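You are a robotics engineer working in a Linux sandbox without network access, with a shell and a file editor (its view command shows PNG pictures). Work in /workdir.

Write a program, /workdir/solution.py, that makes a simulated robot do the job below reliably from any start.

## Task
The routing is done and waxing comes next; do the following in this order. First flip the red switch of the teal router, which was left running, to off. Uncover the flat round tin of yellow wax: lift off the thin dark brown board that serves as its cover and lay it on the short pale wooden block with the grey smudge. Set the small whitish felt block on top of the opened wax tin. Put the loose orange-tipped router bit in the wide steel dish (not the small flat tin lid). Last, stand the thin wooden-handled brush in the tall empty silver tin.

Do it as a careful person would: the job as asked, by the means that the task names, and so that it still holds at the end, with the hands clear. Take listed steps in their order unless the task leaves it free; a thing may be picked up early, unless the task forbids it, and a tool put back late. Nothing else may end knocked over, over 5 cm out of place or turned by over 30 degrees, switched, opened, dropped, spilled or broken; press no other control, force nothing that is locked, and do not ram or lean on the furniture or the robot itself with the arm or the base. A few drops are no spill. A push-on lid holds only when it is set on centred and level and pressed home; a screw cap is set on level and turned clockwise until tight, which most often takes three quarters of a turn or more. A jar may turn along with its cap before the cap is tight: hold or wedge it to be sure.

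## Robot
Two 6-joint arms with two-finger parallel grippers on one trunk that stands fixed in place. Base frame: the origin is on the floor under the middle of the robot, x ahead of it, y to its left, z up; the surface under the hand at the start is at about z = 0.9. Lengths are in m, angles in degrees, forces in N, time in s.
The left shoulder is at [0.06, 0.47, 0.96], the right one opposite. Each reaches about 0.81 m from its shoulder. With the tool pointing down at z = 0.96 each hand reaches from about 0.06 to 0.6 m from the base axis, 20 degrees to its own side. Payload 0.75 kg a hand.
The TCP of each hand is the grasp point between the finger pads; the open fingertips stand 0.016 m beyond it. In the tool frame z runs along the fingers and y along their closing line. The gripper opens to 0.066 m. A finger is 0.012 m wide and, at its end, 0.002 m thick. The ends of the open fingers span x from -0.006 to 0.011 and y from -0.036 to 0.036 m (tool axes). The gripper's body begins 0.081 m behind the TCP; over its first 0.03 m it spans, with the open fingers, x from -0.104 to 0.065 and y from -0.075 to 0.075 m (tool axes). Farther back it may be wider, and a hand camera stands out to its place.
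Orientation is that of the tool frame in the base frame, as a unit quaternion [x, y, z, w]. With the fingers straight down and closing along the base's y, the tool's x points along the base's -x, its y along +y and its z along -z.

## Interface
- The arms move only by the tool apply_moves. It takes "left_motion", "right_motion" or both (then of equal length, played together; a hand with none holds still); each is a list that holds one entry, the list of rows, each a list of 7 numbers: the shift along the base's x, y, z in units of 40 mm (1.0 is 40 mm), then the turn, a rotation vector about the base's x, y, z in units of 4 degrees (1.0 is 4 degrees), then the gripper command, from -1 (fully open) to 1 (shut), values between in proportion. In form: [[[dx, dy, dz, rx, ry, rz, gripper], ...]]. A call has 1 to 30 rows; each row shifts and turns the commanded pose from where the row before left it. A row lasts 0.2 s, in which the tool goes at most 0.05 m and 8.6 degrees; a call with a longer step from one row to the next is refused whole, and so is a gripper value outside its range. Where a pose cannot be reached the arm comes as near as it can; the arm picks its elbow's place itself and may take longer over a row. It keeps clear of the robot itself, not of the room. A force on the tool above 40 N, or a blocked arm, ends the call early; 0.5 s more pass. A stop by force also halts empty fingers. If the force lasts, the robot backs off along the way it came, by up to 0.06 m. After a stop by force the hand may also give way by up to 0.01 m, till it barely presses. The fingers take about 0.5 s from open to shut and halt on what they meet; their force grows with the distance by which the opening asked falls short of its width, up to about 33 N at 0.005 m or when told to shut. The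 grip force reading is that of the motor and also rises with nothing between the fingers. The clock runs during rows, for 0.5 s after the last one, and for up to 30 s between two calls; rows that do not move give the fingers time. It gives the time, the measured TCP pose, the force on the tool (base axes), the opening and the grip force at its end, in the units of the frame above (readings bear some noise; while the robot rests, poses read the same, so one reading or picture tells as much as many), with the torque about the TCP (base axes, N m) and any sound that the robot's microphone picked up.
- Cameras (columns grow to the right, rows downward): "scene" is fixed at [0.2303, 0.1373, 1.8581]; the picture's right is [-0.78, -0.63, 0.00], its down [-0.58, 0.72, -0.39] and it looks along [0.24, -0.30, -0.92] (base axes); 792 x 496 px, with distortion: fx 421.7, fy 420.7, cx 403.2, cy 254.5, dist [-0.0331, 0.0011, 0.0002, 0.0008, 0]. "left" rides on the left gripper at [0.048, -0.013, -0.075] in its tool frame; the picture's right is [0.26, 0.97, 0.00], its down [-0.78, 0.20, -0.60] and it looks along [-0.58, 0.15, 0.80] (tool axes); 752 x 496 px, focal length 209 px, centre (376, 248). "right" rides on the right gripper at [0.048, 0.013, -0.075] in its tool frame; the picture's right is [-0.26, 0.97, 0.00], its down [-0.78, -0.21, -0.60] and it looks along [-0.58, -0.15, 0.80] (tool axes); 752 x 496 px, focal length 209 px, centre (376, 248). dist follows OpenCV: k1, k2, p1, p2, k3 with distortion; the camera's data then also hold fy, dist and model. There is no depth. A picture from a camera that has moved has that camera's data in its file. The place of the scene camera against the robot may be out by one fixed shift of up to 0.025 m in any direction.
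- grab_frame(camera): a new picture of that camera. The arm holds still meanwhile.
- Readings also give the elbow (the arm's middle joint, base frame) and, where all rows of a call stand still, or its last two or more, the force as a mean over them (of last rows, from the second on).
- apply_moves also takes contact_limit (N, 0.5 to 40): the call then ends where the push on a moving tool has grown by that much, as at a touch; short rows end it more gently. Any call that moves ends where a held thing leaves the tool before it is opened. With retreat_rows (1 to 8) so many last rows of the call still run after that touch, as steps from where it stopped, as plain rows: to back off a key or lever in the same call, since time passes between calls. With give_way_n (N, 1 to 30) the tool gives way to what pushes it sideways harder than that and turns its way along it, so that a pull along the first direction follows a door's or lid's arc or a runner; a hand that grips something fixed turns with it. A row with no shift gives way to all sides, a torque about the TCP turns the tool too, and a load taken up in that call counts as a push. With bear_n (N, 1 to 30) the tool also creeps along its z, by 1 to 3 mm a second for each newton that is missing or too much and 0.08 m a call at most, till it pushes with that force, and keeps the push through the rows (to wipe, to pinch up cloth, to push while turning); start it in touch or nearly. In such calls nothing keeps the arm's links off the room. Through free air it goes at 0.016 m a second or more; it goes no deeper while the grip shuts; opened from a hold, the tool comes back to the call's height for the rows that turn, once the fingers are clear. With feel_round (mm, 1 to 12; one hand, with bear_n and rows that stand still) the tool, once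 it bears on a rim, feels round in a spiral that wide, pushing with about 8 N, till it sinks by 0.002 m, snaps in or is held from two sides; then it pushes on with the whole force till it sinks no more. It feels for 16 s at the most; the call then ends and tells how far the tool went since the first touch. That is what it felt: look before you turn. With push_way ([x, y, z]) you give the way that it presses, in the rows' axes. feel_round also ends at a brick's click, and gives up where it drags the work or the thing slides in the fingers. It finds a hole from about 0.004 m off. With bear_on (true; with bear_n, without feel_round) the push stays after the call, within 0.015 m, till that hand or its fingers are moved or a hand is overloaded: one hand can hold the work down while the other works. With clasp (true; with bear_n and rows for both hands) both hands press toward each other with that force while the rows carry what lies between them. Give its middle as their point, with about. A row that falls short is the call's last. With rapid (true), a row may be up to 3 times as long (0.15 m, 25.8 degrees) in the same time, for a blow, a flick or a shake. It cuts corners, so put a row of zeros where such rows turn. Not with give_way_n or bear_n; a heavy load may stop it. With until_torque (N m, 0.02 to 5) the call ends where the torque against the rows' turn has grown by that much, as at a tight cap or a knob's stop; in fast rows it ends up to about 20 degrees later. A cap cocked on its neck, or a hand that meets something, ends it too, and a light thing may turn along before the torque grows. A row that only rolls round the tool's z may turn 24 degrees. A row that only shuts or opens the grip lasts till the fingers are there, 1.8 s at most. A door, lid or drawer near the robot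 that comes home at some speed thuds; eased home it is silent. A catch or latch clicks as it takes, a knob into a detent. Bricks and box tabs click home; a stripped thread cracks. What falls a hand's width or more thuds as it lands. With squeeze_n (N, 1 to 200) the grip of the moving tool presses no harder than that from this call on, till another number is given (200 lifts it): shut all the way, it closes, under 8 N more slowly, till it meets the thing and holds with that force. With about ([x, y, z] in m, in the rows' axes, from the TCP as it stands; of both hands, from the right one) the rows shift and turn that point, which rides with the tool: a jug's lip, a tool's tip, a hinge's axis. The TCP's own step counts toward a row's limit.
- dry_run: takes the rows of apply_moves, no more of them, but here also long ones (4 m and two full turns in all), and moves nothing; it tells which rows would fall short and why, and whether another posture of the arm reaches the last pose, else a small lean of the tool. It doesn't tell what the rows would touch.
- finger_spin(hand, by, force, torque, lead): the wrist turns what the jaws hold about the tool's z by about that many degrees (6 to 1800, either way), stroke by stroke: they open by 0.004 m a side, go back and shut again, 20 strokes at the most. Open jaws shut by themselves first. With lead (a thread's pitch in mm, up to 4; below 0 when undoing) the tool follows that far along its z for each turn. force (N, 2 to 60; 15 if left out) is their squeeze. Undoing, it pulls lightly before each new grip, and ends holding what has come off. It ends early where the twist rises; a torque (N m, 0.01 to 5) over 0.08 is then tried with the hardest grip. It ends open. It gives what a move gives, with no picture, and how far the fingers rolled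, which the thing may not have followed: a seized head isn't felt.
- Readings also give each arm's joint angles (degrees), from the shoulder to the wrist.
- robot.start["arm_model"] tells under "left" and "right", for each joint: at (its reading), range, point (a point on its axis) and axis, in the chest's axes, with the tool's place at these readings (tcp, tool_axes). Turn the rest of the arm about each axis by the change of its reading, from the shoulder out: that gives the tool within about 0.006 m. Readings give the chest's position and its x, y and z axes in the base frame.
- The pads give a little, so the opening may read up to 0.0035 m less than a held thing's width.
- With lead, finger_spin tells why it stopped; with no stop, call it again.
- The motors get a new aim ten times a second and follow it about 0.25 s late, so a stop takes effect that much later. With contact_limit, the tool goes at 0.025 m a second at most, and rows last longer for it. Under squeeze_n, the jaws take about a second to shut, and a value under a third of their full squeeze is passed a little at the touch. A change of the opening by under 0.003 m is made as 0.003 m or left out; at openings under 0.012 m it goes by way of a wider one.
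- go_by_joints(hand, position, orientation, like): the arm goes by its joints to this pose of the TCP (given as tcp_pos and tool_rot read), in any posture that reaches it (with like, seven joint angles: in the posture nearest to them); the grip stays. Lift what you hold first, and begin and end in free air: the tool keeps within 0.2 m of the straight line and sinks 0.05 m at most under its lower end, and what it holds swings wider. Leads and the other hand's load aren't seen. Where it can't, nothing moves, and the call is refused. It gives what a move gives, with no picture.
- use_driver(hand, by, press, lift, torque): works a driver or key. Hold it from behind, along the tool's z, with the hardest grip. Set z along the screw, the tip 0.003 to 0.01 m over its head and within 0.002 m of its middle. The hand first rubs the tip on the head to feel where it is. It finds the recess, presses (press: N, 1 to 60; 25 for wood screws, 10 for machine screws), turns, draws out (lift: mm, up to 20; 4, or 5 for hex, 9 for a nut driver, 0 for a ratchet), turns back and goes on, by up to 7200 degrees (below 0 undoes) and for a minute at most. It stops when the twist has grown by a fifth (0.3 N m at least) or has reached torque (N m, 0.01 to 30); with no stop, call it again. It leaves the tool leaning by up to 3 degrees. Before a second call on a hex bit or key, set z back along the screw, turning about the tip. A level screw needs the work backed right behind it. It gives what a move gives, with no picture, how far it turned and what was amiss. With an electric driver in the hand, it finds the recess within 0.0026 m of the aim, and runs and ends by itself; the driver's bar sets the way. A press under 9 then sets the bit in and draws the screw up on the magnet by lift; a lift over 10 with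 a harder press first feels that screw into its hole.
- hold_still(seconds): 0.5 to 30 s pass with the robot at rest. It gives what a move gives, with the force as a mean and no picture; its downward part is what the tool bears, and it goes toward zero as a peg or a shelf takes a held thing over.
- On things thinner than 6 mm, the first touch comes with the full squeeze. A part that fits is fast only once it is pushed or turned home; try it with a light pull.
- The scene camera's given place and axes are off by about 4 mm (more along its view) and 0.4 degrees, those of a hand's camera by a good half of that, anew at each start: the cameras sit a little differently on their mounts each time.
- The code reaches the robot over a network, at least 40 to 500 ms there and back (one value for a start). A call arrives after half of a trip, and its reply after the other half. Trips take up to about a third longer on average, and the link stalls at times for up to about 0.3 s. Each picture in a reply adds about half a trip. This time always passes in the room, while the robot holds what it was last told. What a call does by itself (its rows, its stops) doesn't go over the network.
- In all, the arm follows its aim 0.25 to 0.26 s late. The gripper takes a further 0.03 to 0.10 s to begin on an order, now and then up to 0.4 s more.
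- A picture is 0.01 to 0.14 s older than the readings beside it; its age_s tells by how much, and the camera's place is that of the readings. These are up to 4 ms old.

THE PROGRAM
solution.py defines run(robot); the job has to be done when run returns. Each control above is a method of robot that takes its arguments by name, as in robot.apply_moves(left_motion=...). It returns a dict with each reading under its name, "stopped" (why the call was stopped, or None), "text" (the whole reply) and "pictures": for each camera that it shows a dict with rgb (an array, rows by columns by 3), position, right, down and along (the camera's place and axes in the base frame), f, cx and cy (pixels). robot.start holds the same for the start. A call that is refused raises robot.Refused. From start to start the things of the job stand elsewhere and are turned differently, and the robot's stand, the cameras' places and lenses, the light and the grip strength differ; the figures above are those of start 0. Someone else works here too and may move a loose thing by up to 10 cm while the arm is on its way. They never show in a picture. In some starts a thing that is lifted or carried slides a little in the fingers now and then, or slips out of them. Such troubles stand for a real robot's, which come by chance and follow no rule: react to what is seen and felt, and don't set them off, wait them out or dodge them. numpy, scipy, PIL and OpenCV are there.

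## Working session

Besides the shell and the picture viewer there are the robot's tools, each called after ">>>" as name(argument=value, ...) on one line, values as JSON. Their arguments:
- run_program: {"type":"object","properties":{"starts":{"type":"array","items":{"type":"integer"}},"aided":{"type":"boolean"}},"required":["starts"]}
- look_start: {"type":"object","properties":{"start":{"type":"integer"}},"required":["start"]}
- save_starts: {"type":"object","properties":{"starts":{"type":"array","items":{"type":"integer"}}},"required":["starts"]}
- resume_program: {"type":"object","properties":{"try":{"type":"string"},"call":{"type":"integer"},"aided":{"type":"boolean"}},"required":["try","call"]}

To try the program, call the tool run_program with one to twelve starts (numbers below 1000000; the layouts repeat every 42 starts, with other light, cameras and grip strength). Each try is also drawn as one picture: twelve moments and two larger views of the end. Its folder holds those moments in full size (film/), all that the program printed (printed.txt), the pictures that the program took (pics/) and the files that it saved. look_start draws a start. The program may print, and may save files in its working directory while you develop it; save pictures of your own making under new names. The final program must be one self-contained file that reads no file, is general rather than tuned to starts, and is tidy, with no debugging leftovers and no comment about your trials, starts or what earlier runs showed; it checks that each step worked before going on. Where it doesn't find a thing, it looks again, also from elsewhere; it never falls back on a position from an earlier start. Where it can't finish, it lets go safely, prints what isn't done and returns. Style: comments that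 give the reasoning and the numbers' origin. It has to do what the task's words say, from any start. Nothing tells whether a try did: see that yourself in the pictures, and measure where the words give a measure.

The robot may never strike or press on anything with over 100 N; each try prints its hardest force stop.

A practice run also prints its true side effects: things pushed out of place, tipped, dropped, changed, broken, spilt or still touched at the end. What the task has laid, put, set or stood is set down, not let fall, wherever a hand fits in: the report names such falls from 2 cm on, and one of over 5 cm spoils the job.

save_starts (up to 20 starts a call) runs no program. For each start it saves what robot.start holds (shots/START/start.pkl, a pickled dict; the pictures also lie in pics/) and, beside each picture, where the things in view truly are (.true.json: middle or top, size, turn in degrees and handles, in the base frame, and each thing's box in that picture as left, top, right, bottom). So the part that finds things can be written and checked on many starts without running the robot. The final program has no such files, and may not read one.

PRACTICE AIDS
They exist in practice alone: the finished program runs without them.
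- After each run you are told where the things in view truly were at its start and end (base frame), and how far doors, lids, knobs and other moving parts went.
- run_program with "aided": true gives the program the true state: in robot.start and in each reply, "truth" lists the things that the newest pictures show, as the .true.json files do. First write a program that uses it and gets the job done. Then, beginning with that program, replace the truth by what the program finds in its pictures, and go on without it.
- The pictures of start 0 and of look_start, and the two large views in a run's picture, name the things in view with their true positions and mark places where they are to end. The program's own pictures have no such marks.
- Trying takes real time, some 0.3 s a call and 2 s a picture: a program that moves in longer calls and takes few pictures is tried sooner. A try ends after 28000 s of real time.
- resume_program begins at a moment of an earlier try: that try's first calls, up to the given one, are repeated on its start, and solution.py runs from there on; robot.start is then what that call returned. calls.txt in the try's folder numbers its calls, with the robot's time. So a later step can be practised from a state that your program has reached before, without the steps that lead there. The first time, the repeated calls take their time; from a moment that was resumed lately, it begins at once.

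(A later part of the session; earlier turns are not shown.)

```bash
cd /workdir && cat src/a_geometry.py src/b_shapes.py
```

```text
"""Switch the router off, open the wax tin, and put felt, router bit and brush in their places.

Every thing is a rigid shape model. One Kalman filter (Belief) fits the models' edges to the
pictures, and so learns where the things are, how the cameras sit and how far the joints'
readings are off. The Planner tries many grasps, set-downs and ways against these models and
takes the one with the most room. Each step ends with a look, and is done again if it failed.
Lengths are in metres, angles in radians, poses are 4 x 4 matrices (or stacks of them).
"""
import copy
import itertools
from collections import namedtuple

import cv2
import numpy as np
from scipy import ndimage
from scipy.spatial import ConvexHull
from scipy.spatial.transform import Rotation

BENCH = 0.9             # height of the bench top, from the robot's description
DEG = np.pi / 180
inv = np.linalg.inv


# ---------------------------------------------------------------- poses

def shift(x=0.0, y=0.0, z=0.0):
    offset = np.stack(np.broadcast_arrays(x, y, z), -1)
    pose = np.tile(np.eye(4), offset.shape[:-1] + (1, 1))
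    pose[..., :3, 3] = offset
    return pose


def turn(axis, angle):
    i, j = {'x': (1, 2), 'y': (2, 0), 'z': (0, 1)}[axis]
    pose = np.tile(np.eye(4), np.shape(angle) + (1, 1))
    pose[..., i, i] = pose[..., j, j] = np.cos(angle)
    pose[..., j, i], pose[..., i, j] = np.sin(angle), -np.sin(angle)
    return pose


def pose_of(position, axes):
    pose = shift(*np.moveaxis(position, -1, 0))
    pose[..., :3, :3] = axes
    return pose


def bend(pose, step):
    """The pose shifted and turned about its own origin by a step (shift, rotation vector), or by each of many."""
    return pose_of(pose[:3, 3] + step[..., :3], Rotation.from_rotvec(step[..., 3:]).as_matrix() @ pose[:3, :3])


def step_between(a, b):
    """The step, in base axes, that bends pose a into pose b."""
    turned = Rotation.from_matrix(b[..., :3, :3] @ np.swapaxes(a[..., :3, :3], -1, -2))
    return np.concatenate([(b - a)[..., :3, 3], turned.as_rotvec()], -1)


def apart(a, b):
    """How far two poses differ, counting a turn by what it does to a point 0.05 m out."""
    return length((b - a)[..., :3, 3]) + 0.05 * np.sqrt(((b - a)[..., :3, :3] ** 2).sum((-1, -2)) / 2)


def rotate(pose, vectors):
    return vectors @ np.swapaxes(pose[..., :3, :3], -1, -2)


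def place(pose, points):
    return rotate(pose, points) + pose[..., None, :3, 3]


def dot(a, b):
    return np.einsum('...i,...i', a, b)


def length(vectors):
    return np.sqrt(dot(vectors, vectors))


def unit(vectors):
    return vectors / (length(vectors)[..., None] + 1e-12)


def combinations(*choices):
    """Every combination of the choices, as one flat array per choice."""
    return [grid.ravel() for grid in np.meshgrid(*choices, indexing='ij')]


# ---------------------------------------------------------------- arm kinematics

# Link lengths and the crank of the upper arm, worked out from robot.start["arm_model"].
UPPER_ARM, FOREARM, HAND, CRANK = 0.30585, 0.3, 0.1998, 11.227 * DEG
SIDES = {'left': -1, 'right': 1}        # the left arm's rolling joints count the other way
# The joints' ranges, less room for the readings' error. The elbow also stays short of straight
# and the wrist short of in line: there a small step of the tool asks for a large one of the joints.
LOWEST = np.array([-120, -95, 28, -160, 14, -166]) * DEG
HIGHEST = np.array([120, 64, 165, 160, 118, 166]) * DEG


def shoulder(side):
    return np.array([0.06, -0.47 * SIDES[side], 0.96])


def links(side, joints):
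    """Poses of the upper arm, the forearm and the tool."""
    s, q = SIDES[side], np.moveaxis(joints, -1, 0)
    upper = shift(*shoulder(side)) @ turn('z', s * q[0]) @ turn('y', q[1] + CRANK)
    fore = upper @ shift(z=UPPER_ARM) @ turn('y', q[2] - CRANK)
    wrist = fore @ shift(z=FOREARM) @ turn('z', s * q[3]) @ turn('y', q[4]) @ turn('z', s * q[5])
    return upper, fore, wrist @ shift(z=HAND)


def tool_at(side, joints):
    return links(side, joints)[2]


def joints_for(side, tool):
    """Joints (elbow up, wrist bent forward) for a tool pose; too far comes out as a straight elbow."""
    s = SIDES[side]
    wrist = tool[..., :3, 3] - HAND * tool[..., :3, 2] - shoulder(side)
    reach = np.clip(length(wrist), 0.05, UPPER_ARM + FOREARM - 1e-6)
    azimuth = np.arctan2(wrist[..., 1], wrist[..., 0])
    polar = np.arctan2(length(wrist[..., :2]), wrist[..., 2])
    upper = polar - np.arccos((UPPER_ARM ** 2 + reach ** 2 - FOREARM ** 2) / (2 * UPPER_ARM * reach))
    fore = polar + np.arccos((FOREARM ** 2 + reach ** 2 - UPPER_ARM ** 2) / (2 * FOREARM * reach))
    m = turn('y', -fore) @ turn('z', -azimuth) @ tool
    return np.stack([s * azimuth, upper - CRANK, fore - upper + CRANK,
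                     s * np.arctan2(m[..., 1, 2], m[..., 0, 2]), np.arccos(np.clip(m[..., 2, 2], -1, 1)),
                     s * np.arctan2(m[..., 2, 1], -m[..., 2, 0])], -1)


def pointing(azimuth, tilt, roll=0.0):
    """Tool axes with the fingers leaning by tilt from straight down towards the azimuth."""
    return turn('z', azimuth) @ turn('y', np.pi - tilt) @ turn('z', roll)


# ---------------------------------------------------------------- shapes

class Solid:
    """A convex body, with sample points on its edges and faces.

    colour names its entry in COLOURS. outline tells which edges show in a picture: 'all', only the
    'silhouette' (dark or rounded bodies), the 'rims' of a cup's mouth and floor, or None (a rough stand-in that only takes up room).
    A hollow solid is a cup, open at its top.
    """

    def __init__(self, corners, colour=None, outline=None, hollow=False):
        self.corners = corners = np.array(corners, float)
        self.colour, self.outline, self.hollow = colour, outline, hollow
        hull = ConvexHull(corners)
        self.planes = np.unique(hull.equations.round(7), axis=0)
        self.centre = (corners.min(0) + corners.max(0)) / 2
        self.radius = length(corners - self.centre).max()
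        edges, faces = [], []
        for i, triangle in enumerate(hull.simplices):
            normal = hull.equations[i, :3]
            for k, j in enumerate(hull.neighbors[i]):
                a, b = corners[np.delete(triangle, k)]
                if j > i and normal @ hull.equations[j, :3] < 0.9999:
                    n = max(1, round(length(b - a) / 0.004))
                    edges += [[a + (b - a) * (t + 0.5) / n, unit(b - a), normal, hull.equations[j, :3]]
                              for t in range(n)]
            a, b, c = corners[triangle]
            n = int(max(length(b - a), length(c - a), length(c - b)) / 0.004) + 1
            u, v = combinations(np.arange(n + 1) / n, np.arange(n + 1) / n)
            points = (a + np.outer(u, b - a) + np.outer(v, c - a))[u + v < 1.0001]
            faces.append(np.c_[points, np.tile(normal, (len(points), 1))])
        self.edges = np.array(edges)            # point, tangent, and the two faces' normals
        self.faces = np.vstack(faces)           # point and normal
        # Spots for judging the colour keep away from the faces' rims, where pixels are mixed.
        points, normals = np.split(self.faces[::len(self.faces) // 400 + 1], 2, axis=1)
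        outward = points - self.centre
        self.spots = points - 0.25 * (outward - normals * dot(outward, normals)[:, None]), normals

    def skin(self, spacing):
        """Points on the surface about this far apart, corners first."""
        points = np.vstack([self.corners, self.edges[:, 0], self.faces[:, :3]])
        return points[np.unique(np.round(points / spacing), axis=0, return_index=True)[1]]

    def distance(self, points):
        """Distance to the surface, negative inside; near an edge it errs on the safe side."""
        beyond = points @ self.planes[:, :3].T + self.planes[:, 3]
        if not self.hollow:
            return beyond.max(-1)
        wall = beyond[..., np.abs(self.planes[:, 2]) < 0.9].max(-1)
        return np.hypot(wall, np.maximum(points[..., 2] - self.corners[:, 2].max(), 0)) - 0.002

    def hides(self, eye, points):
        """Which points have this body between them and the eye."""
        rays = points - eye
        to_centre = self.centre - eye
        along = np.clip(rays @ to_centre / length(rays) ** 2, 0, 1)
        near = length(rays * along[:, None] - to_centre) < self.radius
        slope = rays[near] @ self.planes[:, :3].T + 1e-12
        at = -(self.planes[:, :3] @ eye + self.planes[:, 3]) / slope
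        entry, leave = np.where(slope < 0, at, -np.inf), np.where(slope > 0, at, np.inf).min(1)
        end = 1 - 0.002 / length(rays[near])    # a point does not hide behind its own surface
        hidden = (entry.max(1) < np.minimum(leave, end)) & (leave > 0)
        if self.hollow:
            hidden &= (self.planes[entry.argmax(1), 2] < 0.9) | (leave < end)
        near[near] = hidden
        return near


def box(x, y, z, **kind):
    """A box from its spans; a single number is a span that far to both sides."""
    spans = [(-s, s) if np.isscalar(s) else s for s in (x, y, z)]
    return Solid(list(itertools.product(*spans)), **kind)


def lathe(profile, pose=np.eye(4), facets=24, **kind):
    """A body of revolution about z from its (radius, z) profile."""
    angles = np.arange(facets) * 2 * np.pi / facets
    rings = [np.c_[r * np.cos(angles), r * np.sin(angles), np.full(facets, z)] for r, z in profile]
    return Solid(place(pose, np.vstack(rings)), **kind)


def knob(y):
    return lathe([(0.011, -0.02), (0.0205, -0.008), (0.0205, 0.008), (0.011, 0.02)],
                 shift(0, y, 0.085) @ turn('x', 90 * DEG), 12, colour='black', outline='silhouette')


def paddle(angle):
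    """The router's switch: it swings 24 degrees up (on) or down (off) about a pivot in the housing."""
    corners = box((-0.022, 0), 0.008, 0.003).corners
    return Solid(place(shift(-0.036, 0, 0.135) @ turn('y', angle), corners), 'red', 'silhouette')


PADDLE_ON, PADDLE_OFF = paddle(24 * DEG), paddle(-24 * DEG)

# The things' sizes, measured in calibrated close-ups. The origin is in the middle of each thing;
# the router's is under its base, with x pointing away from the switch.
SHAPES = {
    'router': [box(0.05, 0.033, (0.176, 0.222), colour='black', outline='silhouette'),      # battery
               box(0.041, 0.041, (0, 0.008), outline='silhouette'),                         # base
               knob(0.08), knob(-0.08),
               box(0.008, 0.062, (0.077, 0.093)),                                           # knobs' stems
               box(0.034, 0.038, (0.008, 0.098)),                                           # posts, gearbox
               lathe([(0.036, 0.09), (0.036, 0.168)], facets=12),                           # motor
               box(0.047, 0.032, (0.168, 0.176)),                                           # collar
               PADDLE_ON],
    'board': [box(0.07, 0.025, 0.006, colour='walnut', outline='all')],
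    'wax tin': [lathe([(0.042, -0.015), (0.042, 0.015)], facets=32, colour='wax', outline='all')],
    'block': [box(0.08, 0.029, 0.01, colour='maple', outline='all')],
    'dish': [lathe([(0.064, -0.01), (0.074, 0.021)], facets=48, colour='steel', outline='rims', hollow=True),
             lathe([(0.064, -0.021), (0.064, -0.01)])],                                     # its thick floor
    'tall tin': [lathe([(0.034, -0.0425), (0.034, 0.0425)], facets=32, colour='tin', outline='all', hollow=True)],
    'bit': [lathe([(0.009, 0.012), (0.009, 0.03)], facets=16, colour='orange', outline='silhouette'),
            lathe([(0.0032, -0.03), (0.0032, 0.012)], facets=8, outline='silhouette')],
    'brush': [box((-0.086, 0.041), 0.0062, 0.0035, colour='beech', outline='silhouette'),
              box((0.041, 0.063), 0.0072, 0.004, colour='steel', outline='silhouette'),
              box((0.063, 0.086), 0.007, 0.0035, colour='bristle', outline='silhouette')],
    'felt': [box(0.0325, 0.0225, 0.01, colour='felt', outline='all')],
}
USED_FELT = [box(0.0325, 0.0225, 0.01, colour='used felt', outline='all')]       # it turns yellow on the wax
SKINS = {name: np.vstack([solid.skin(0.012) for solid in solids]) for name, solids in SHAPES.items()}

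# The gripper in tool axes: the spans given in the robot's description, split up by what pictures show.
TIP, PAD_X, WIDEST = 0.016, 0.0025, 0.066       # fingertips' z, middle of the pads, full opening
PALM = [box(0.022, 0.075, (-0.1, -0.077)),                      # rail
        box((-0.062, 0.022), 0.024, (-0.135, -0.09)),           # motor
        box((-0.105, -0.06), 0.023, (-0.132, -0.085)),          # housing opposite the camera
        box(0.03, 0.03, (-0.23, -0.135))]                       # wrist
CAMERA_BODY = box((0.022, 0.065), 0.026, (-0.1, -0.074))
FINGERS = {s: Solid([(x, s * y, z) for xs, thick, z in [((-0.004, 0.009), 0.002, TIP), ((-0.027, 0.029), 0.028, -0.05),
                                                       ((-0.022, 0.022), 0.03, -0.077)]
                     for x in xs for y in (0, thick)]) for s in (-1, 1)}
LINKS = [lathe([(0.045, 0), (0.045, UPPER_ARM)], facets=8), lathe([(0.04, -0.03), (0.035, FOREARM)], facets=8)]
PALM_SKIN = np.vstack([solid.skin(0.022) for solid in PALM + [CAMERA_BODY]])
FINGER_SKINS = {s: solid.skin(0.011) for s, solid in FINGERS.items()}
FOREARM_SKIN = LINKS[1].skin(0.04)
# A finger's outline as its own camera sees it (outer ridge, tip, inner edge), fitted to pictures.
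FINGER_OUTLINE = np.array([[0.0178, 0.0237, -0.0334], [0.0075, 0.001, 0.0181],
                           [-0.0024, 0.0004, 0.0167], [-0.0254, 0.0066, -0.0495]])


def finger_edges(opening):
    """Points and tangents along both fingers' outlines."""
    lines = [(a + t * (b - a) + [0, opening / 2, 0], unit(b - a)) for a, b, count in
             zip(FINGER_OUTLINE, FINGER_OUTLINE[1:], (14, 3, 14)) for t in (np.arange(count) + 0.7) / (count + 0.7)]
    return np.vstack([lines, np.multiply(lines, [1, -1, 1])]).transpose(1, 0, 2)


def gripper_skin(opening):
    return np.vstack([skin + [0, s * opening / 2, 0] for s, skin in FINGER_SKINS.items()] + [PALM_SKIN])
```

```bash
cd /workdir && cat src/c_seeing.py
```

```text
# ---------------------------------------------------------------- pictures

# Colours against the bench as (log brightness, log red/green, log green/blue), with their spreads:
# measured on the things under many lights. Dividing by the bench removes exposure and colour cast.
HUES = {
    'bench': ((-0.15, 0.0, 0.0), (0.25, 0.03, 0.04)),       # its shadows included
    'walnut': ((-0.6, 0.19, 0.12), (0.3, 0.07, 0.07)),
    'maple': ((0.0, 0.03, 0.04), (0.22, 0.04, 0.045)),
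    'felt': ((-0.1, 0.0, 0.035), (0.28, 0.035, 0.045)),
    'beech': ((-0.18, 0.14, 0.27), (0.28, 0.06, 0.11)),
    'bristle': ((-0.5, 0.09, 0.21), (0.35, 0.07, 0.12)),
    'orange': ((-0.45, 0.33, 0.36), (0.45, 0.15, 0.19)),
    'wax': ((-0.35, 0.13, 0.38), (0.35, 0.07, 0.16)),
    'steel': ((0.0, -0.02, -0.01), (0.9, 0.045, 0.045)),
    'tin': ((-0.6, -0.02, -0.01), (0.65, 0.06, 0.06)),
    'black': ((-1.3, -0.04, -0.04), (0.5, 0.1, 0.1)),
    'red': ((-0.9, 0.75, 0.1), (0.7, 0.3, 0.2)),
}
COLOURS = {**{name: [name] for name in HUES}, 'used felt': ['felt', 'wax']}
WORK_AREA = np.array([[0.2, -0.52], [0.84, 0.54]])      # x, y: the bench as far as a hand reaches


def sample(image, pixels):
    """The image at (column, row) places given as a 2-D array of them; pixel centres lie at halves."""
    return cv2.remap(image, (pixels - 0.5).astype(np.float32), None, cv2.INTER_LINEAR,
                     borderMode=cv2.BORDER_REPLICATE)


def edge_field(tones, blur, faint):
    """Edge strength (0 to 1, half at the slope 'faint') as a vector at twice the edge's angle.

    Doubling the angle makes light-to-dark and dark-to-light count alike, and lets an edge that runs
    across the expected one count against it.
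    """
    smooth = cv2.GaussianBlur(tones, (0, 0), blur)
    dx, dy = (np.atleast_3d(cv2.Sobel(smooth, -1, *order, scale=1 / 8)) for order in ((1, 0), (0, 1)))
    xx, yy, xy = (dot(a, b) for a, b in ((dx, dx), (dy, dy), (dx, dy)))
    return np.dstack([xx - yy, 2 * xy]) / (xx + yy + np.float32(faint) ** 2)[..., None]


def doubled(normals):
    x, y = normals[..., 0], normals[..., 1]
    return np.stack([x * x - y * y, 2 * x * y], -1)


def likeness(colours, name):
    hues = np.float32([HUES[hue] for hue in COLOURS[name]])
    return np.max([np.exp(-0.5 * length((colours - mean) / spread) ** 2) for mean, spread in hues], 0)


def in_work_area(points):
    return ((points[..., :2] > WORK_AREA[0]) & (points[..., :2] < WORK_AREA[1])).all(-1)


class View:
    """One picture, with its camera's name and pose and the (owner, solid, pose) of all that may hide things."""

    def __init__(self, picture, camera, pose, blockers):
        self.camera, self.pose, self.blockers = camera, pose, blockers
        self.focal = np.array([picture['f'], picture.get('fy', picture['f'])])
        self.centre = np.array([picture['cx'], picture['cy']])
        self.lens = picture.get('dist', [0.0] * 5)
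        rgb = cv2.GaussianBlur(np.asarray(picture['rgb'], np.float32), (0, 0), 0.7)
        self.size = np.array(rgb.shape[1::-1])
        columns, rows = combinations(np.arange(4, self.size[0], 10), np.arange(4, self.size[1], 10))
        rays = rotate(pose, np.c_[(np.c_[columns, rows] - self.centre) / self.focal, np.ones(len(rows))])
        spots = pose[:3, 3] + rays * ((BENCH - pose[2, 3]) / np.minimum(rays[:, 2], -1e-6))[:, None]
        bare = in_work_area(spots) & self.shows(spots)
        bench = rgb[rows, columns][bare if bare.sum() > 30 else slice(None)]
        # The bench is the commonest light colour; the darker samples are floor, shadow and things.
        bench = np.median(bench[bench.sum(1) >= 0.7 * np.percentile(bench.sum(1), 85)], 0)
        opponent = np.float32([[1 / 3, 1 / 3, 1 / 3], [1, -1, 0], [0, 1, -1]])
        self.colours = cv2.transform(np.log((rgb + 6) / (bench + 6)), opponent)
        # For edges the dark end is flattened, where there is only grain, and hue counts double.
        self.tones = cv2.transform(np.log(rgb / (bench + 1) + 0.3), opponent * np.float32([[1], [2], [2]]))
        self.edges = edge_field(self.tones, 0.6, 0.014)

    def pixels(self, points):
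        seen = place(inv(self.pose), points)
        x, y = np.moveaxis(np.clip(seen[..., :2] / np.maximum(seen[..., 2:], 1e-3), -2.5, 2.5), -1, 0)
        k1, k2, p1, p2, k3 = self.lens
        r2 = x * x + y * y
        radial = 1 + r2 * (k1 + r2 * (k2 + r2 * k3))
        return np.stack([x * radial + 2 * p1 * x * y + p2 * (r2 + 2 * x * x),
                         y * radial + 2 * p2 * x * y + p1 * (r2 + 2 * y * y)], -1) * self.focal + self.centre

    def shows(self, points, without=None):
        """Which points are inside the picture and not hidden."""
        pixels, eye = self.pixels(points), self.pose[:3, 3]
        shown = ((pixels > 3) & (pixels < self.size - 3)).all(1) & ((points - eye) @ self.pose[:3, 2] > 0.02)
        for owner, solid, pose in self.blockers:
            if owner != without and shown.any():
                back = inv(pose)
                shown[shown] = ~solid.hides(place(back, eye[None])[0], place(back, points[shown]))
        return shown

    def suits(self, pose):
        """Whether a thing here is seen from above (20 degrees) and large enough (3 mm a pixel) to be judged."""
        ray = self.pose[:3, 3] - pose[:3, 3]
        return length(ray) < 0.15 or ray[2] > 0.34 * length(ray) and length(ray) < 0.0032 * self.focal[0]

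    def outline(self, name, solids, pose):
        """Points and tangents, in the thing's axes, of its edges that show here, and their share of all."""
        eye = place(inv(pose), self.pose[None, :3, 3])[0]
        found = []
        for solid in solids:
            faces_seen = (dot(eye - solid.edges[:, :1], solid.edges[:, 2:]) > 0).sum(1)
            sharp = dot(solid.edges[:, 2], solid.edges[:, 3]) < 0.7
            shows = {'silhouette': faces_seen == 1, 'all': (faces_seen == 1) | (faces_seen == 2) & sharp,
                     'rims': sharp, None: slice(0)}
            found.append(solid.edges[shows[solid.outline], :2])
        edges = np.vstack(found)
        for solid in solids:
            edges = edges[~solid.hides(eye, edges[:, 0])]
        shown = self.shows(place(pose, edges[:, 0]), without=name)
        return edges[shown, 0], edges[shown, 1], shown.sum() / max(1, len(shown))

    def trace(self, pose, points, tangents):
        """Where edge points lie in the picture, and the unit normals of their edges there."""
        pixels = self.pixels(place(pose, points))
        along = unit(self.pixels(place(pose, points + 1e-4 * tangents)) - pixels)
        return pixels, along[..., ::-1] * [-1, 1]

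    def nearest_edges(self, pixels, normals, reach):
        """How far along each normal the best edge within reach lies, and how distinct it is."""
        steps = np.arange(-reach - 1.5, reach + 1.6, 0.5)
        line = pixels[:, None] + normals[:, None] * steps[:, None]
        along = np.c_[normals[:, 1], -normals[:, 0]][:, None]
        profile = sum(sample(self.tones, line + k * along) for k in (-1.5, 0, 1.5)) / 3
        slope, steps = length(profile[:, 4:] - profile[:, :-4]) / 2, steps[2:-2]
        before, peak, after = slope[:, :-2], slope[:, 1:-1], slope[:, 2:]
        distinct = peak ** 2 / (peak ** 2 + 0.014 ** 2) * ((peak >= before) & (peak > after))
        best = np.argmax(distinct * peak ** 0.25 * np.exp(-0.5 * (steps[1:-1] / reach) ** 2), 1)
        before, peak, after, distinct = (a[np.arange(len(best)), best] for a in (before, peak, after, distinct))
        vertex = np.clip((before - after) / (before - 2 * peak + after - 1e-9), -1, 1) / 4
        return steps[1:-1][best] + vertex, distinct

    def match(self, name, solids, pose):
        """How well a thing at this pose explains the picture (0 to 1), and what share of it shows."""
        points, tangents, share = self.outline(name, solids, pose)
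        if len(points) < 8:
            return 0.0, 0.0
        pixels, normals = self.trace(pose, points, tangents)
        leeway = np.hypot(0.6, 0.0006 * self.focal[0] / length(place(pose, points) - self.pose[:3, 3]))
        across = sample(self.edges, pixels[:, None] + (normals * leeway[:, None])[:, None] * np.linspace(-1, 1, 5)[:, None])
        edges = np.maximum(dot(across, doubled(normals)[:, None]).max(1), 0).mean()
        fits = []
        for solid in solids:
            if solid.colour:
                points, normals = place(pose, solid.spots[0]), rotate(pose, solid.spots[1])
                lit = dot(unit(self.pose[:3, 3] - points), normals) > 0.25
                lit &= (normals[:, 2] > 0.6) | (solid.outline != 'all')
                points = points[lit][self.shows(points[lit], without=name)]
                if len(points):
                    fits.append(likeness(sample(self.colours, self.pixels(points)[None])[0], solid.colour))
        colour = np.concatenate(fits).mean() if fits else 0.5
        return edges * np.sqrt(colour), share

    def share_of(self, colour, points):
        """What share of these points, as far as they show, has this colour; None if hardly any show."""
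        points = points[self.shows(points)]
        if len(points) > 5:
            return (likeness(sample(self.colours, self.pixels(points)[None])[0], colour) > 0.05).mean()

    def sift(self, solids, poses, count=4):
        """The few of many poses at which a thing's edges and colours fit best, heedless of what hides it."""
        eyes = place(inv(poses), self.pose[None, :3, 3])
        edges = np.vstack([solid.edges for solid in solids if solid.outline])
        edges = edges[::len(edges) // 150 + 1]
        on_rim = (dot(eyes[:, :, None] - edges[:, :1], edges[:, 2:]) > 0).sum(-1) == 1
        pixels, normals = self.trace(poses, edges[:, 0], edges[:, 1])
        found = dot(sample(cv2.GaussianBlur(self.edges, (0, 0), 1.5), pixels), doubled(normals))
        score = (found * on_rim).sum(1) / on_rim.sum(1)
        for solid in solids:
            if solid.colour:
                pixels = self.pixels(place(poses, solid.spots[0][::10]))
                score += 0.3 * likeness(sample(self.colours, pixels), solid.colour).mean(1) / len(solids)
        return poses[np.argsort(-score)[:count]]

    def plan_view(self, height, corner, shape, cell, without):
        """The picture redrawn on a level grid: its points, where they are in the picture, and which show."""
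        x, y = np.meshgrid(corner[0] + cell * np.arange(shape[0]), corner[1] + cell * np.arange(shape[1]))
        points = np.dstack([x, y, np.full_like(x, height)])
        coarse = points[::3, ::3]
        shown = self.shows(coarse.reshape(-1, 3), without).reshape(coarse.shape[:2])
        shown = cv2.erode(shown.astype(np.float32), np.ones((2, 2))).repeat(3, 0).repeat(3, 1)
        return points, self.pixels(points), shown[:x.shape[0], :x.shape[1]]

    def candidates(self, name, solids, rest, span, around, count=4):
        """The likeliest poses of a thing that lies as in rest, turned and shifted anywhere in an area.

        At the height of its top the picture, redrawn as a plan, shows that face undistorted, so its
        colour and rim can be found by correlation.
        """
        cell, halo = 0.002, 4
        solids = [solid for solid in solids if solid.colour][:1 if name == 'router' else None]
        corners = [place(rest, solid.corners) for solid in solids]
        levels = corners[0][:, 2]
        height = {'bit': levels.mean(), 'dish': levels.min()}.get(name, levels.max())
        if self.pose[2, 3] < height + 0.03:
            return []
        if solids[0].hollow:
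            corners = [corners[0][np.abs(levels - height) < 0.001]]
        half = int(max(length(c[:, :2]).max() for c in corners) / cell) + halo + 2
        low, high = around[0] - half * cell, around[1] + half * cell
        points, pixels, shown = self.plan_view(height, low, np.ceil((high - low) / cell).astype(int), cell, name)
        if shown.sum() < 20:
            return []
        field = edge_field(sample(self.tones, pixels), 0.9, 0.01) * shown[..., None]
        colours = sample(self.colours, pixels)
        # What is hidden counts as half a match, so that a thing that partly shows can still win.
        tints = [(likeness(colours, solid.colour) - 0.4) * shown for solid in solids]
        best, best_yaw = np.full(shown.shape, -9.0), np.zeros(shown.shape)
        for yaw in np.arange(-span, span + 1, 180 / max(12, half)) * DEG:
            masks = [np.zeros((2 * half + 1,) * 2, np.uint8) for _ in solids]
            for mask, c in zip(masks, corners):
                rim = cv2.convexHull(np.int32(np.round((place(turn('z', yaw), c)[:, :2] / cell + half) * 64)))
                cv2.fillConvexPoly(mask, rim, 255, cv2.LINE_AA, 6)
            masks = [mask.astype(np.float32) / 255 for mask in masks]
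            whole = np.minimum(sum(masks), 1)
            rim = edge_field(whole, 0.7, 0.15)
            rim /= length(rim).sum()
            ring = cv2.dilate(whole, np.ones((2 * halo + 1,) * 2)) - cv2.dilate(whole, np.ones((3, 3)))
            score = sum(cv2.filter2D(field[..., k], -1, rim[..., k]) for k in (0, 1))
            for solid, tint, mask in zip(solids, tints, masks):
                stands_out = likeness(np.zeros(3), solid.colour) < 0.05
                kernel = mask / whole.sum() - (0.5 * stands_out * mask.sum() / whole.sum()) * ring / ring.sum()
                score += cv2.filter2D(tint, -1, kernel) * (1.0 if stands_out else 0.5)
            best_yaw[score > best] = yaw
            best = np.maximum(best, score)
        best[((points[..., :2] < around[0]) | (points[..., :2] > around[1])).any(-1)] = -9
        peaks = np.argwhere((best == cv2.dilate(best, np.ones((11, 11)))) & (best > 0.15))
        peaks = sorted(map(tuple, peaks), key=lambda at: -best[at])[:count]
        return [shift(*points[at][:2]) @ turn('z', best_yaw[at]) @ rest for at in peaks]
```

```bash
cd /workdir && cat src/d_belief.py
```

```text
# ---------------------------------------------------------------- what the robot believes

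def resting(name, on=BENCH, lean=np.eye(4)):
    """The pose, over the origin, of a thing that rests in this attitude on a surface this high."""
    return shift(z=on - rotate(lean, SKINS[name])[:, 2].min()) @ lean


WAX_TOP, BLOCK_TOP, DISH_FLOOR, TIN_FLOOR = BENCH + np.array([0.03, 0.02, 0.012, 0.003])
BIT_LYING = turn('y', 90 * DEG)
# How each thing may rest: (pose, how many degrees it may be turned either way, what it lies on).
# The router is only looked for with its switch towards the robot, where a hand can work it.
RESTS = {
    'router': [(resting('router'), 60, None)],
    'board': [(resting('board', WAX_TOP), 90, 'wax tin'), (resting('board', BLOCK_TOP), 90, 'block'),
              (resting('board'), 90, None)],
    'wax tin': [(resting('wax tin'), 0, None)],
    'block': [(resting('block'), 90, None)],
    'dish': [(resting('dish'), 0, None)],
    'tall tin': [(resting('tall tin'), 0, None)],
    'bit': [(resting('bit'), 0, None), (resting('bit', lean=BIT_LYING), 180, None),
            (resting('bit', DISH_FLOOR, BIT_LYING), 180, 'dish')],
    'brush': [(resting('brush'), 180, None)],
    'felt': [(resting('felt'), 90, None), (resting('felt', WAX_TOP), 90, 'wax tin')],
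}
# The least match (View.match) for a thing where it is expected, for a new find, and for not searching further.
STILL_THERE, FOUND, SURE = 0.3, 0.42, 0.62

# Spreads (x, y, z, then turns about them). The cameras' and joints' come from the robot's
# description and from fits of calibration pictures: the wrist's readings are the worst.
SCENE_SPREAD = [0.014] * 3 + [0.5 * DEG] * 3
MOUNT_SPREAD = [0.0015, 0.0015, 0.003] + [0.3 * DEG] * 3
ARM_SPREAD = [0.7 * DEG] * 3 + [2.5 * DEG] * 3 + [0.003] * 3        # six joints, then the whole arm's shift
ARM_DRIFT = [0.1 * DEG] * 3 + [0.35 * DEG] * 3 + [0.0007] * 3       # their change with a new posture
RESTING_SPREAD = [0.004, 0.004, 0.0004, 0.2 * DEG, 0.2 * DEG, 6 * DEG]
RESTING_DRIFT = [0.0004, 0.0004, 0, 0, 0, 0.2 * DEG]
ANEW_SPREAD = [0.04, 0.04, 0.0004, 0.2 * DEG, 0.2 * DEG, 6 * DEG]
LOOSE_SPREAD = [0.003, 0.003, 0.002, 3 * DEG, 3 * DEG, 4 * DEG]       # just let go
NUDGED_SPREAD = [0.003, 0.003, 0.0003, 0, 0, 3 * DEG]
# In the tool's axes: the pads fix a thing along their closing line, but it may slide and swing between them.
HELD_SPREAD = [0.003, 0.0007, 0.003, 1.5 * DEG, 5 * DEG, 1.5 * DEG]
MAP_CORNER, MAP_CELL, MAP_SHAPE = np.array([0.15, -0.7]), 0.005, (170, 280)
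CLUTTER_TOP = BENCH + 0.05          # the other tools on the bench lie lower than this


def camera_pose(picture):
    axes = Rotation.from_matrix(np.array([picture['right'], picture['down'], picture['along']]).T)
    return pose_of(picture['position'], axes.as_matrix())


def read_tool(reply, side):
    return pose_of(reply[side + '_tcp_pos'], Rotation.from_quat(reply[side + '_tool_rot']).as_matrix())


class Belief:
    """Poses of cameras and things and the errors of the arms' readings, with their joint covariance."""

    def __init__(self, start):
        self.random = np.random.default_rng(0)
        self.slots, size = {}, 0
        for item in ['scene', 'left camera', 'right camera', *SIDES, *SHAPES]:
            self.slots[item] = slice(size, size + (9 if item in SIDES else 6))
            size = self.slots[item].stop
        self.covariance, self.no_change = np.zeros((size, size)), np.zeros(size)
        self.poses = {'scene': camera_pose(start['pictures']['scene'])}     # in the holder's axes, if held
        self.holder = {}
        self.shapes = {name: list(solids) for name, solids in SHAPES.items()}
        self.missing = set()            # things that were not where they were last seen
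        self.handled = set()            # things that may no longer lie as they were left for the robot
        self.errors = {side: np.zeros(9) for side in SIDES}
        self.clutter = np.ones(MAP_SHAPE[::-1])     # from each cell of the bench to the nearest unknown thing
        self.bare = np.zeros(MAP_SHAPE[::-1], bool)
        self.joints, self.opening, self.mount = {}, {}, {}
        self.read(start)
        self.last_look = dict(self.joints)
        self.forget('scene', SCENE_SPREAD)
        for side in SIDES:
            self.mount[side] = inv(read_tool(start, side)) @ camera_pose(start['pictures'][side])
            self.poses[side + ' camera'], self.holder[side + ' camera'] = self.mount[side], side
            self.forget(side + ' camera', MOUNT_SPREAD)
            self.forget(side, ARM_SPREAD)

    def read(self, reply):
        """Take in the arms' readings; the tool's pose is given finer than the joints' angles."""
        for side in SIDES:
            self.joints[side] = joints_for(side, read_tool(reply, side))
            self.opening[side] = reply[side + '_opening']

    def true_joints(self, side):
        return self.joints[side] + self.errors[side][:6]

    def where(self, item, change=None):
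        """The pose of a thing, a camera or (by its side) a tool in the base frame."""
        change = self.no_change if change is None else change
        own = change[self.slots[item]]
        if item in SIDES:
            return shift(*(self.errors[item] + own)[6:]) @ tool_at(item, self.true_joints(item) + own[:6])
        pose = bend(self.poses[item], own)
        return self.where(self.holder[item], change) @ pose if item in self.holder else pose

    def things(self):
        return [name for name in SHAPES if name in self.poses]

    def knows(self, name):
        return name in self.poses and name not in self.missing

    def load(self, side):
        return next((name for name in SHAPES if self.holder.get(name) == side), None)

    def doubt(self, item, spread):
        self.covariance[self.slots[item], self.slots[item]] += np.diag(np.square(spread))

    def forget(self, item, spread):
        self.covariance[self.slots[item]] = self.covariance[:, self.slots[item]] = 0
        self.doubt(item, spread)

    def put(self, name, pose, spread, holder=None):
        """Start afresh with a thing at this pose, free or in a hand."""
        self.holder.pop(name, None)
        self.missing.discard(name)
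        self.poses[name] = inv(self.where(holder)) @ pose if holder else pose
        if holder:
            self.holder[name] = holder
        self.forget(name, spread)

    def changed(self, change):
        """A copy of this belief with its state changed by so much."""
        other = copy.copy(self)
        other.errors = {side: errors + change[self.slots[side]] for side, errors in self.errors.items()}
        other.poses = {item: bend(pose, change[self.slots[item]]) for item, pose in self.poses.items()}
        other.holder, other.missing, other.covariance = dict(self.holder), set(self.missing), self.covariance.copy()
        return other

    def blockers(self, camera):
        bodies = [(name, solid, self.where(name)) for name in self.things() if self.knows(name)
                  for solid in self.shapes[name]]
        for side in SIDES:
            tool = self.where(side)
            bodies += [(side, FINGERS[s], tool @ shift(y=s * self.opening[side] / 2)) for s in FINGERS]
            bodies += [(side, solid, tool) for solid in PALM + [CAMERA_BODY] * (camera != side + ' camera')]
            bodies += [(side, solid, pose) for solid, pose in zip(LINKS, links(side, self.true_joints(side)))]
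        return bodies

    def aim(self, view):
        """Bring the view's camera pose and blockers in line with this belief."""
        view.pose, view.blockers = self.where(view.camera), self.blockers(view.camera)

    def map_bench(self, view):
        """Note where the scene camera shows bare bench, and where things that have no model."""
        self.aim(view)
        _, pixels, shown = view.plan_view(BENCH, MAP_CORNER, MAP_SHAPE, MAP_CELL, None)
        bare = likeness(sample(view.colours, pixels), 'bench') > 0.03
        self.bare = ndimage.binary_closing(bare & (shown > 0), iterations=2)
        # Specks under 25 mm are grain, dog holes and the known things' fringes. What reaches the
        # map's near side is the floor and the robot, which lie lower than the bench.
        parts, _ = ndimage.label(ndimage.binary_opening(~bare & (shown > 0), np.ones((5, 5))))
        clutter = (parts > 0) & ~np.isin(parts, parts[:, :10])
        if clutter.any():
            self.clutter = ndimage.distance_transform_edt(~clutter) * MAP_CELL

    def mapped(self, grid, points):
        cells = np.clip(np.round((points[..., :2] - MAP_CORNER) / MAP_CELL).astype(int), 0, np.array(MAP_SHAPE) - 1)
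        return grid[cells[..., 1], cells[..., 0]]

    def clutter_distance(self, points):
        return np.maximum(self.mapped(self.clutter, points), points[..., 2] - CLUTTER_TOP)

    def slopes(self, item):
        """How the item's pose (six numbers) follows each number of the state."""
        slopes, pose = np.zeros((6, len(self.no_change))), self.where(item)
        for owner in filter(None, (item, self.holder.get(item))):
            for i in range(self.slots[owner].start, self.slots[owner].stop):
                slopes[:, i] = step_between(pose, self.where(item, np.eye(len(self.no_change))[i] * 1e-5)) / 1e-5
        return slopes

    def predict(self, view, outlines, slopes, change):
        """The outlines' pixels and normals, the pixels' slopes by the state, and each point's weight."""
        view.pose = self.where(view.camera, change)
        parts = []
        for item, (points, tangents) in outlines.items():
            pose = self.where(item, change)
            pixels, normals = view.trace(pose, points, tangents)
            points = place(pose, points)
            by_point = np.stack([view.pixels(points + step) - pixels for step in np.eye(3) * 1e-5], -1) / 1e-5
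            by_item, by_camera = (np.concatenate([by_point, np.cross((points - origin[:3, 3])[:, None], by_point)], -1)
                                  for origin in (pose, view.pose))
            # An edge is good to 0.4 px and its model to 0.4 mm. Points on one thing share such errors,
            # so they never count for more than 20 independent ones.
            error = np.hypot(0.4, 0.0004 * view.focal[0] / length(points - view.pose[:3, 3]))
            parts.append((pixels, normals, by_item @ slopes[item] - by_camera @ slopes[view.camera],
                          min(1, 20 / len(points)) / error ** 2))
        return [np.concatenate(part) for part in zip(*parts)]

    def roughly(self, view, outlines, slopes, change):
        """Where edges may lie many pixels off, draw states at random and home in on the best ones."""
        pixels, normals, by_state, weights = self.predict(view, outlines, slopes, change)
        some = slice(None, None, len(pixels) // 300 + 1)
        pixels, normals, by_state, weights = pixels[some], normals[some], by_state[some], weights[some]
        values, vectors = np.linalg.eigh(self.covariance)
        root = vectors * np.sqrt(np.maximum(values, 0))
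        _, sizes, ways = np.linalg.svd(np.einsum('ij,ijk->ik', normals, by_state) @ root, full_matrices=False)
        sizes = sizes / np.sqrt(len(pixels))
        if sizes[0] < 1:
            return change
        root = root @ ways[sizes > 0.5].T        # only the ways of erring that show as half a pixel or more
        moves = (by_state @ root).astype(np.float32)
        mean, spread = np.zeros(root.shape[1]), np.eye(root.shape[1]) * 1.3
        for blur in (2.5, 2.0, 1.5, 1.0):
            field = cv2.GaussianBlur(view.edges, (0, 0), blur)
            draws = mean + self.random.standard_normal((2500, len(mean))) @ spread
            found = sample(field, pixels + np.einsum('ijk,lk->lij', moves, draws.astype(np.float32), optimize=True))
            score = dot(found, doubled(normals)) @ weights / weights.sum() - 0.002 * dot(draws, draws)
            best = draws[np.argsort(-score)[:25]]
            mean = best[0]
            spread = np.linalg.cholesky((best - mean).T @ (best - mean) / 50 + 0.003 * np.eye(len(mean))).T
        return change + root @ mean

    def fit(self, view, outlines, change=None, search=True):
        """The change of the state that lays the outlines on the picture's edges, and the new covariance."""
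        outlines = {item: outline for item, outline in outlines.items() if len(outline[0]) >= 8}
        change, covariance = self.no_change if change is None else change, self.covariance
        if not outlines:
            return change, covariance
        slopes = {item: self.slopes(item) for item in [view.camera, *outlines]}
        if search:
            change = self.roughly(view, outlines, slopes, change)
        for reach in (4, 3, 2, 2, 1.5):
            pixels, normals, by_state, weights = self.predict(view, outlines, slopes, change)
            off, distinct = view.nearest_edges(pixels, normals, reach)
            by_state = np.einsum('ij,ijk->ik', normals, by_state)
            wanted, left = off + by_state @ change, off * 0.5
            for _ in range(3):      # edges that the rest disagree with lose their say
                say = weights * distinct / (1 + (left / (0.4 * reach)) ** 2)
                after = np.linalg.solve(np.eye(len(change)) + covariance @ (by_state.T * say) @ by_state, covariance)
                change = after @ (by_state.T @ (say * wanted))
                left = wanted - by_state @ change
        return change, (after + after.T) / 2

    def commit(self, view, change, covariance):
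        other = self.changed(change)
        self.errors, self.poses, self.covariance = other.errors, other.poses, covariance
        self.aim(view)

    def outlines(self, view, names):
        self.aim(view)
        return {name: view.outline(name, self.shapes[name], self.where(name))[:2] for name in names}

    def plausible(self, view, name, pose, support):
        """A thing lies on its support, or with bench round it, and not inside another thing."""
        if support and self.knows(support) and length((self.where(support) - pose)[:2, 3]) > 0.075:
            return False
        skin = place(pose, SKINS[name])
        around = skin[:, :2] + 0.02 * unit(skin[:, :2] - pose[:2, 3]) + 0.02 * np.sign(skin[:, :2] - pose[:2, 3])
        bare = view.share_of('bench', np.c_[around, np.full(len(around), BENCH)])
        if not support and bare is not None and bare < 0.4:
            return False
        others = [other for other in self.things() if other != name and self.knows(other) and other not in self.holder]
        return all(solid.distance(place(inv(self.where(other)), skin)).min() > -0.007
                   for other in others for solid in self.shapes[other])

    def best_of(self, view, name, poses, spread):
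        """Fit a thing alone from each of these poses; the best match and its pose."""
        best, trial = (0.0, None), self.changed(self.no_change)
        trial.covariance[:] = 0
        for pose in poses:
            trial.put(name, pose, spread, self.holder.get(name))
            pose = trial.where(name, trial.fit(view, {name: view.outline(name, self.shapes[name], pose)[:2]}, search=False)[0])
            match, share = view.match(name, self.shapes[name], pose)
            # A glimpse proves less than a full view: a few edges match anywhere by chance.
            best = max(best, (match * min(1, 0.4 + share) * (share > 0.25), pose), key=lambda pair: pair[0])
        return best

    def in_the_tin(self):
        """Poses drawn at random in which the brush stands in the tall tin, bristles up."""
        ends = self.random.uniform(-0.027, 0.027, (2, 6000, 2))        # where it meets the floor and the mouth
        foot, mouth = ends[:, (length(ends) < 0.027).all(0)]
        lean = mouth - foot
        return (shift(*(self.where('tall tin')[:2, 3] + foot).T, TIN_FLOOR) @ turn('z', np.arctan2(*lean.T[::-1]))
                @ turn('y', np.arctan2(length(lean), 0.082) - 90 * DEG) @ turn('x', self.random.uniform(0, np.pi, len(lean)))
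                @ shift(0.086))

    def search(self, view, name, everywhere):
        """The best match of a thing, and its pose: in the hand, near where it was, or all over the bench."""
        self.aim(view)
        if name in self.holder:
            tool = self.where(self.holder[name])
            steps = self.random.standard_normal((3000, 6)) * HELD_SPREAD * [3, 1, 3, 1, 3, 1]
            return self.best_of(view, name, view.sift(self.shapes[name], tool @ bend(self.poses[name], steps)), HELD_SPREAD)
        if name == 'wax tin' and name not in self.poses:    # told from the dish of yellow glue by its cover
            if not self.knows('board'):
                return 0.0, None
            area = self.where('board')[:2, 3] + [[-0.04], [0.04]]
        elif everywhere or name not in self.poses:
            area = WORK_AREA
        else:       # the other worker moves things by up to 0.1 m
            area = self.where(name)[:2, 3] + [[-0.14], [0.14]]
        poses = [pose for rest, span, support in RESTS[name][:None if name in self.handled else 1]
                 for pose in view.candidates(name, self.shapes[name], rest, span, area)
                 if view.suits(pose) and self.plausible(view, name, pose, support)]
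        best = self.best_of(view, name, poses, RESTING_SPREAD)
        if name == 'brush' and name in self.handled and view.suits(self.where('tall tin')):
            standing = self.best_of(view, name, view.sift(self.shapes[name], self.in_the_tin()), LOOSE_SPREAD)
            best = max(best, standing, key=lambda pair: pair[0])
        return best

    def observe(self, camera, picture, wanted=(), everywhere=False):
        """Learn from a picture, and search it for the wanted things. Returns the view and what it shows."""
        if camera in SIDES:
            side, camera = camera, camera + ' camera'
            self.joints[side] = joints_for(side, camera_pose(picture) @ inv(self.mount[side]))
            self.doubt(side, np.multiply(ARM_DRIFT, min(1, 0.2 + length(self.joints[side] - self.last_look[side]))))
            self.last_look[side] = self.joints[side]
        view = View(picture, camera, self.where(camera), self.blockers(camera))
        if camera != 'scene' and self.opening[side] > 0.06:
            self.commit(view, *self.fit(view, {side: finger_edges(self.opening[side])}))
        for name in self.things():
            self.doubt(name, HELD_SPREAD if name in self.holder else NUDGED_SPREAD if name in wanted[:1] else RESTING_DRIFT)
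        known = [name for name in self.things() if self.knows(name) and view.suits(self.where(name))]
        change = self.fit(view, self.outlines(view, known))[0].copy()
        guess, seen = self.changed(change), []
        for name in SHAPES:
            guess.aim(view)
            holder = self.holder.get(name)
            match, share = view.match(name, self.shapes[name], guess.where(name)) if name in known else (0, 0)
            in_doubt = name in wanted and (everywhere or not self.knows(name) or share > 0.35 and match < SURE)
            rival, pose = guess.search(view, name, everywhere) if in_doubt else (0, None)
            if rival >= max(FOUND, match + 0.12):
                guess.put(name, pose, HELD_SPREAD, holder)
                # Its place on the bench is now known only through this picture, so it starts out wide open.
                self.put(name, pose, np.multiply(HELD_SPREAD, 3) if holder else ANEW_SPREAD, holder)
                self.poses[name], change[self.slots[name]] = guess.poses[name], 0
                seen.append(name)
            elif match >= STILL_THERE and share > 0.15:
                seen.append(name)
            elif in_doubt and share > 0.35 and not holder:
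                self.missing.add(name)
        self.commit(view, *self.fit(view, guess.outlines(view, seen), change, search=False))
        return view, seen
```

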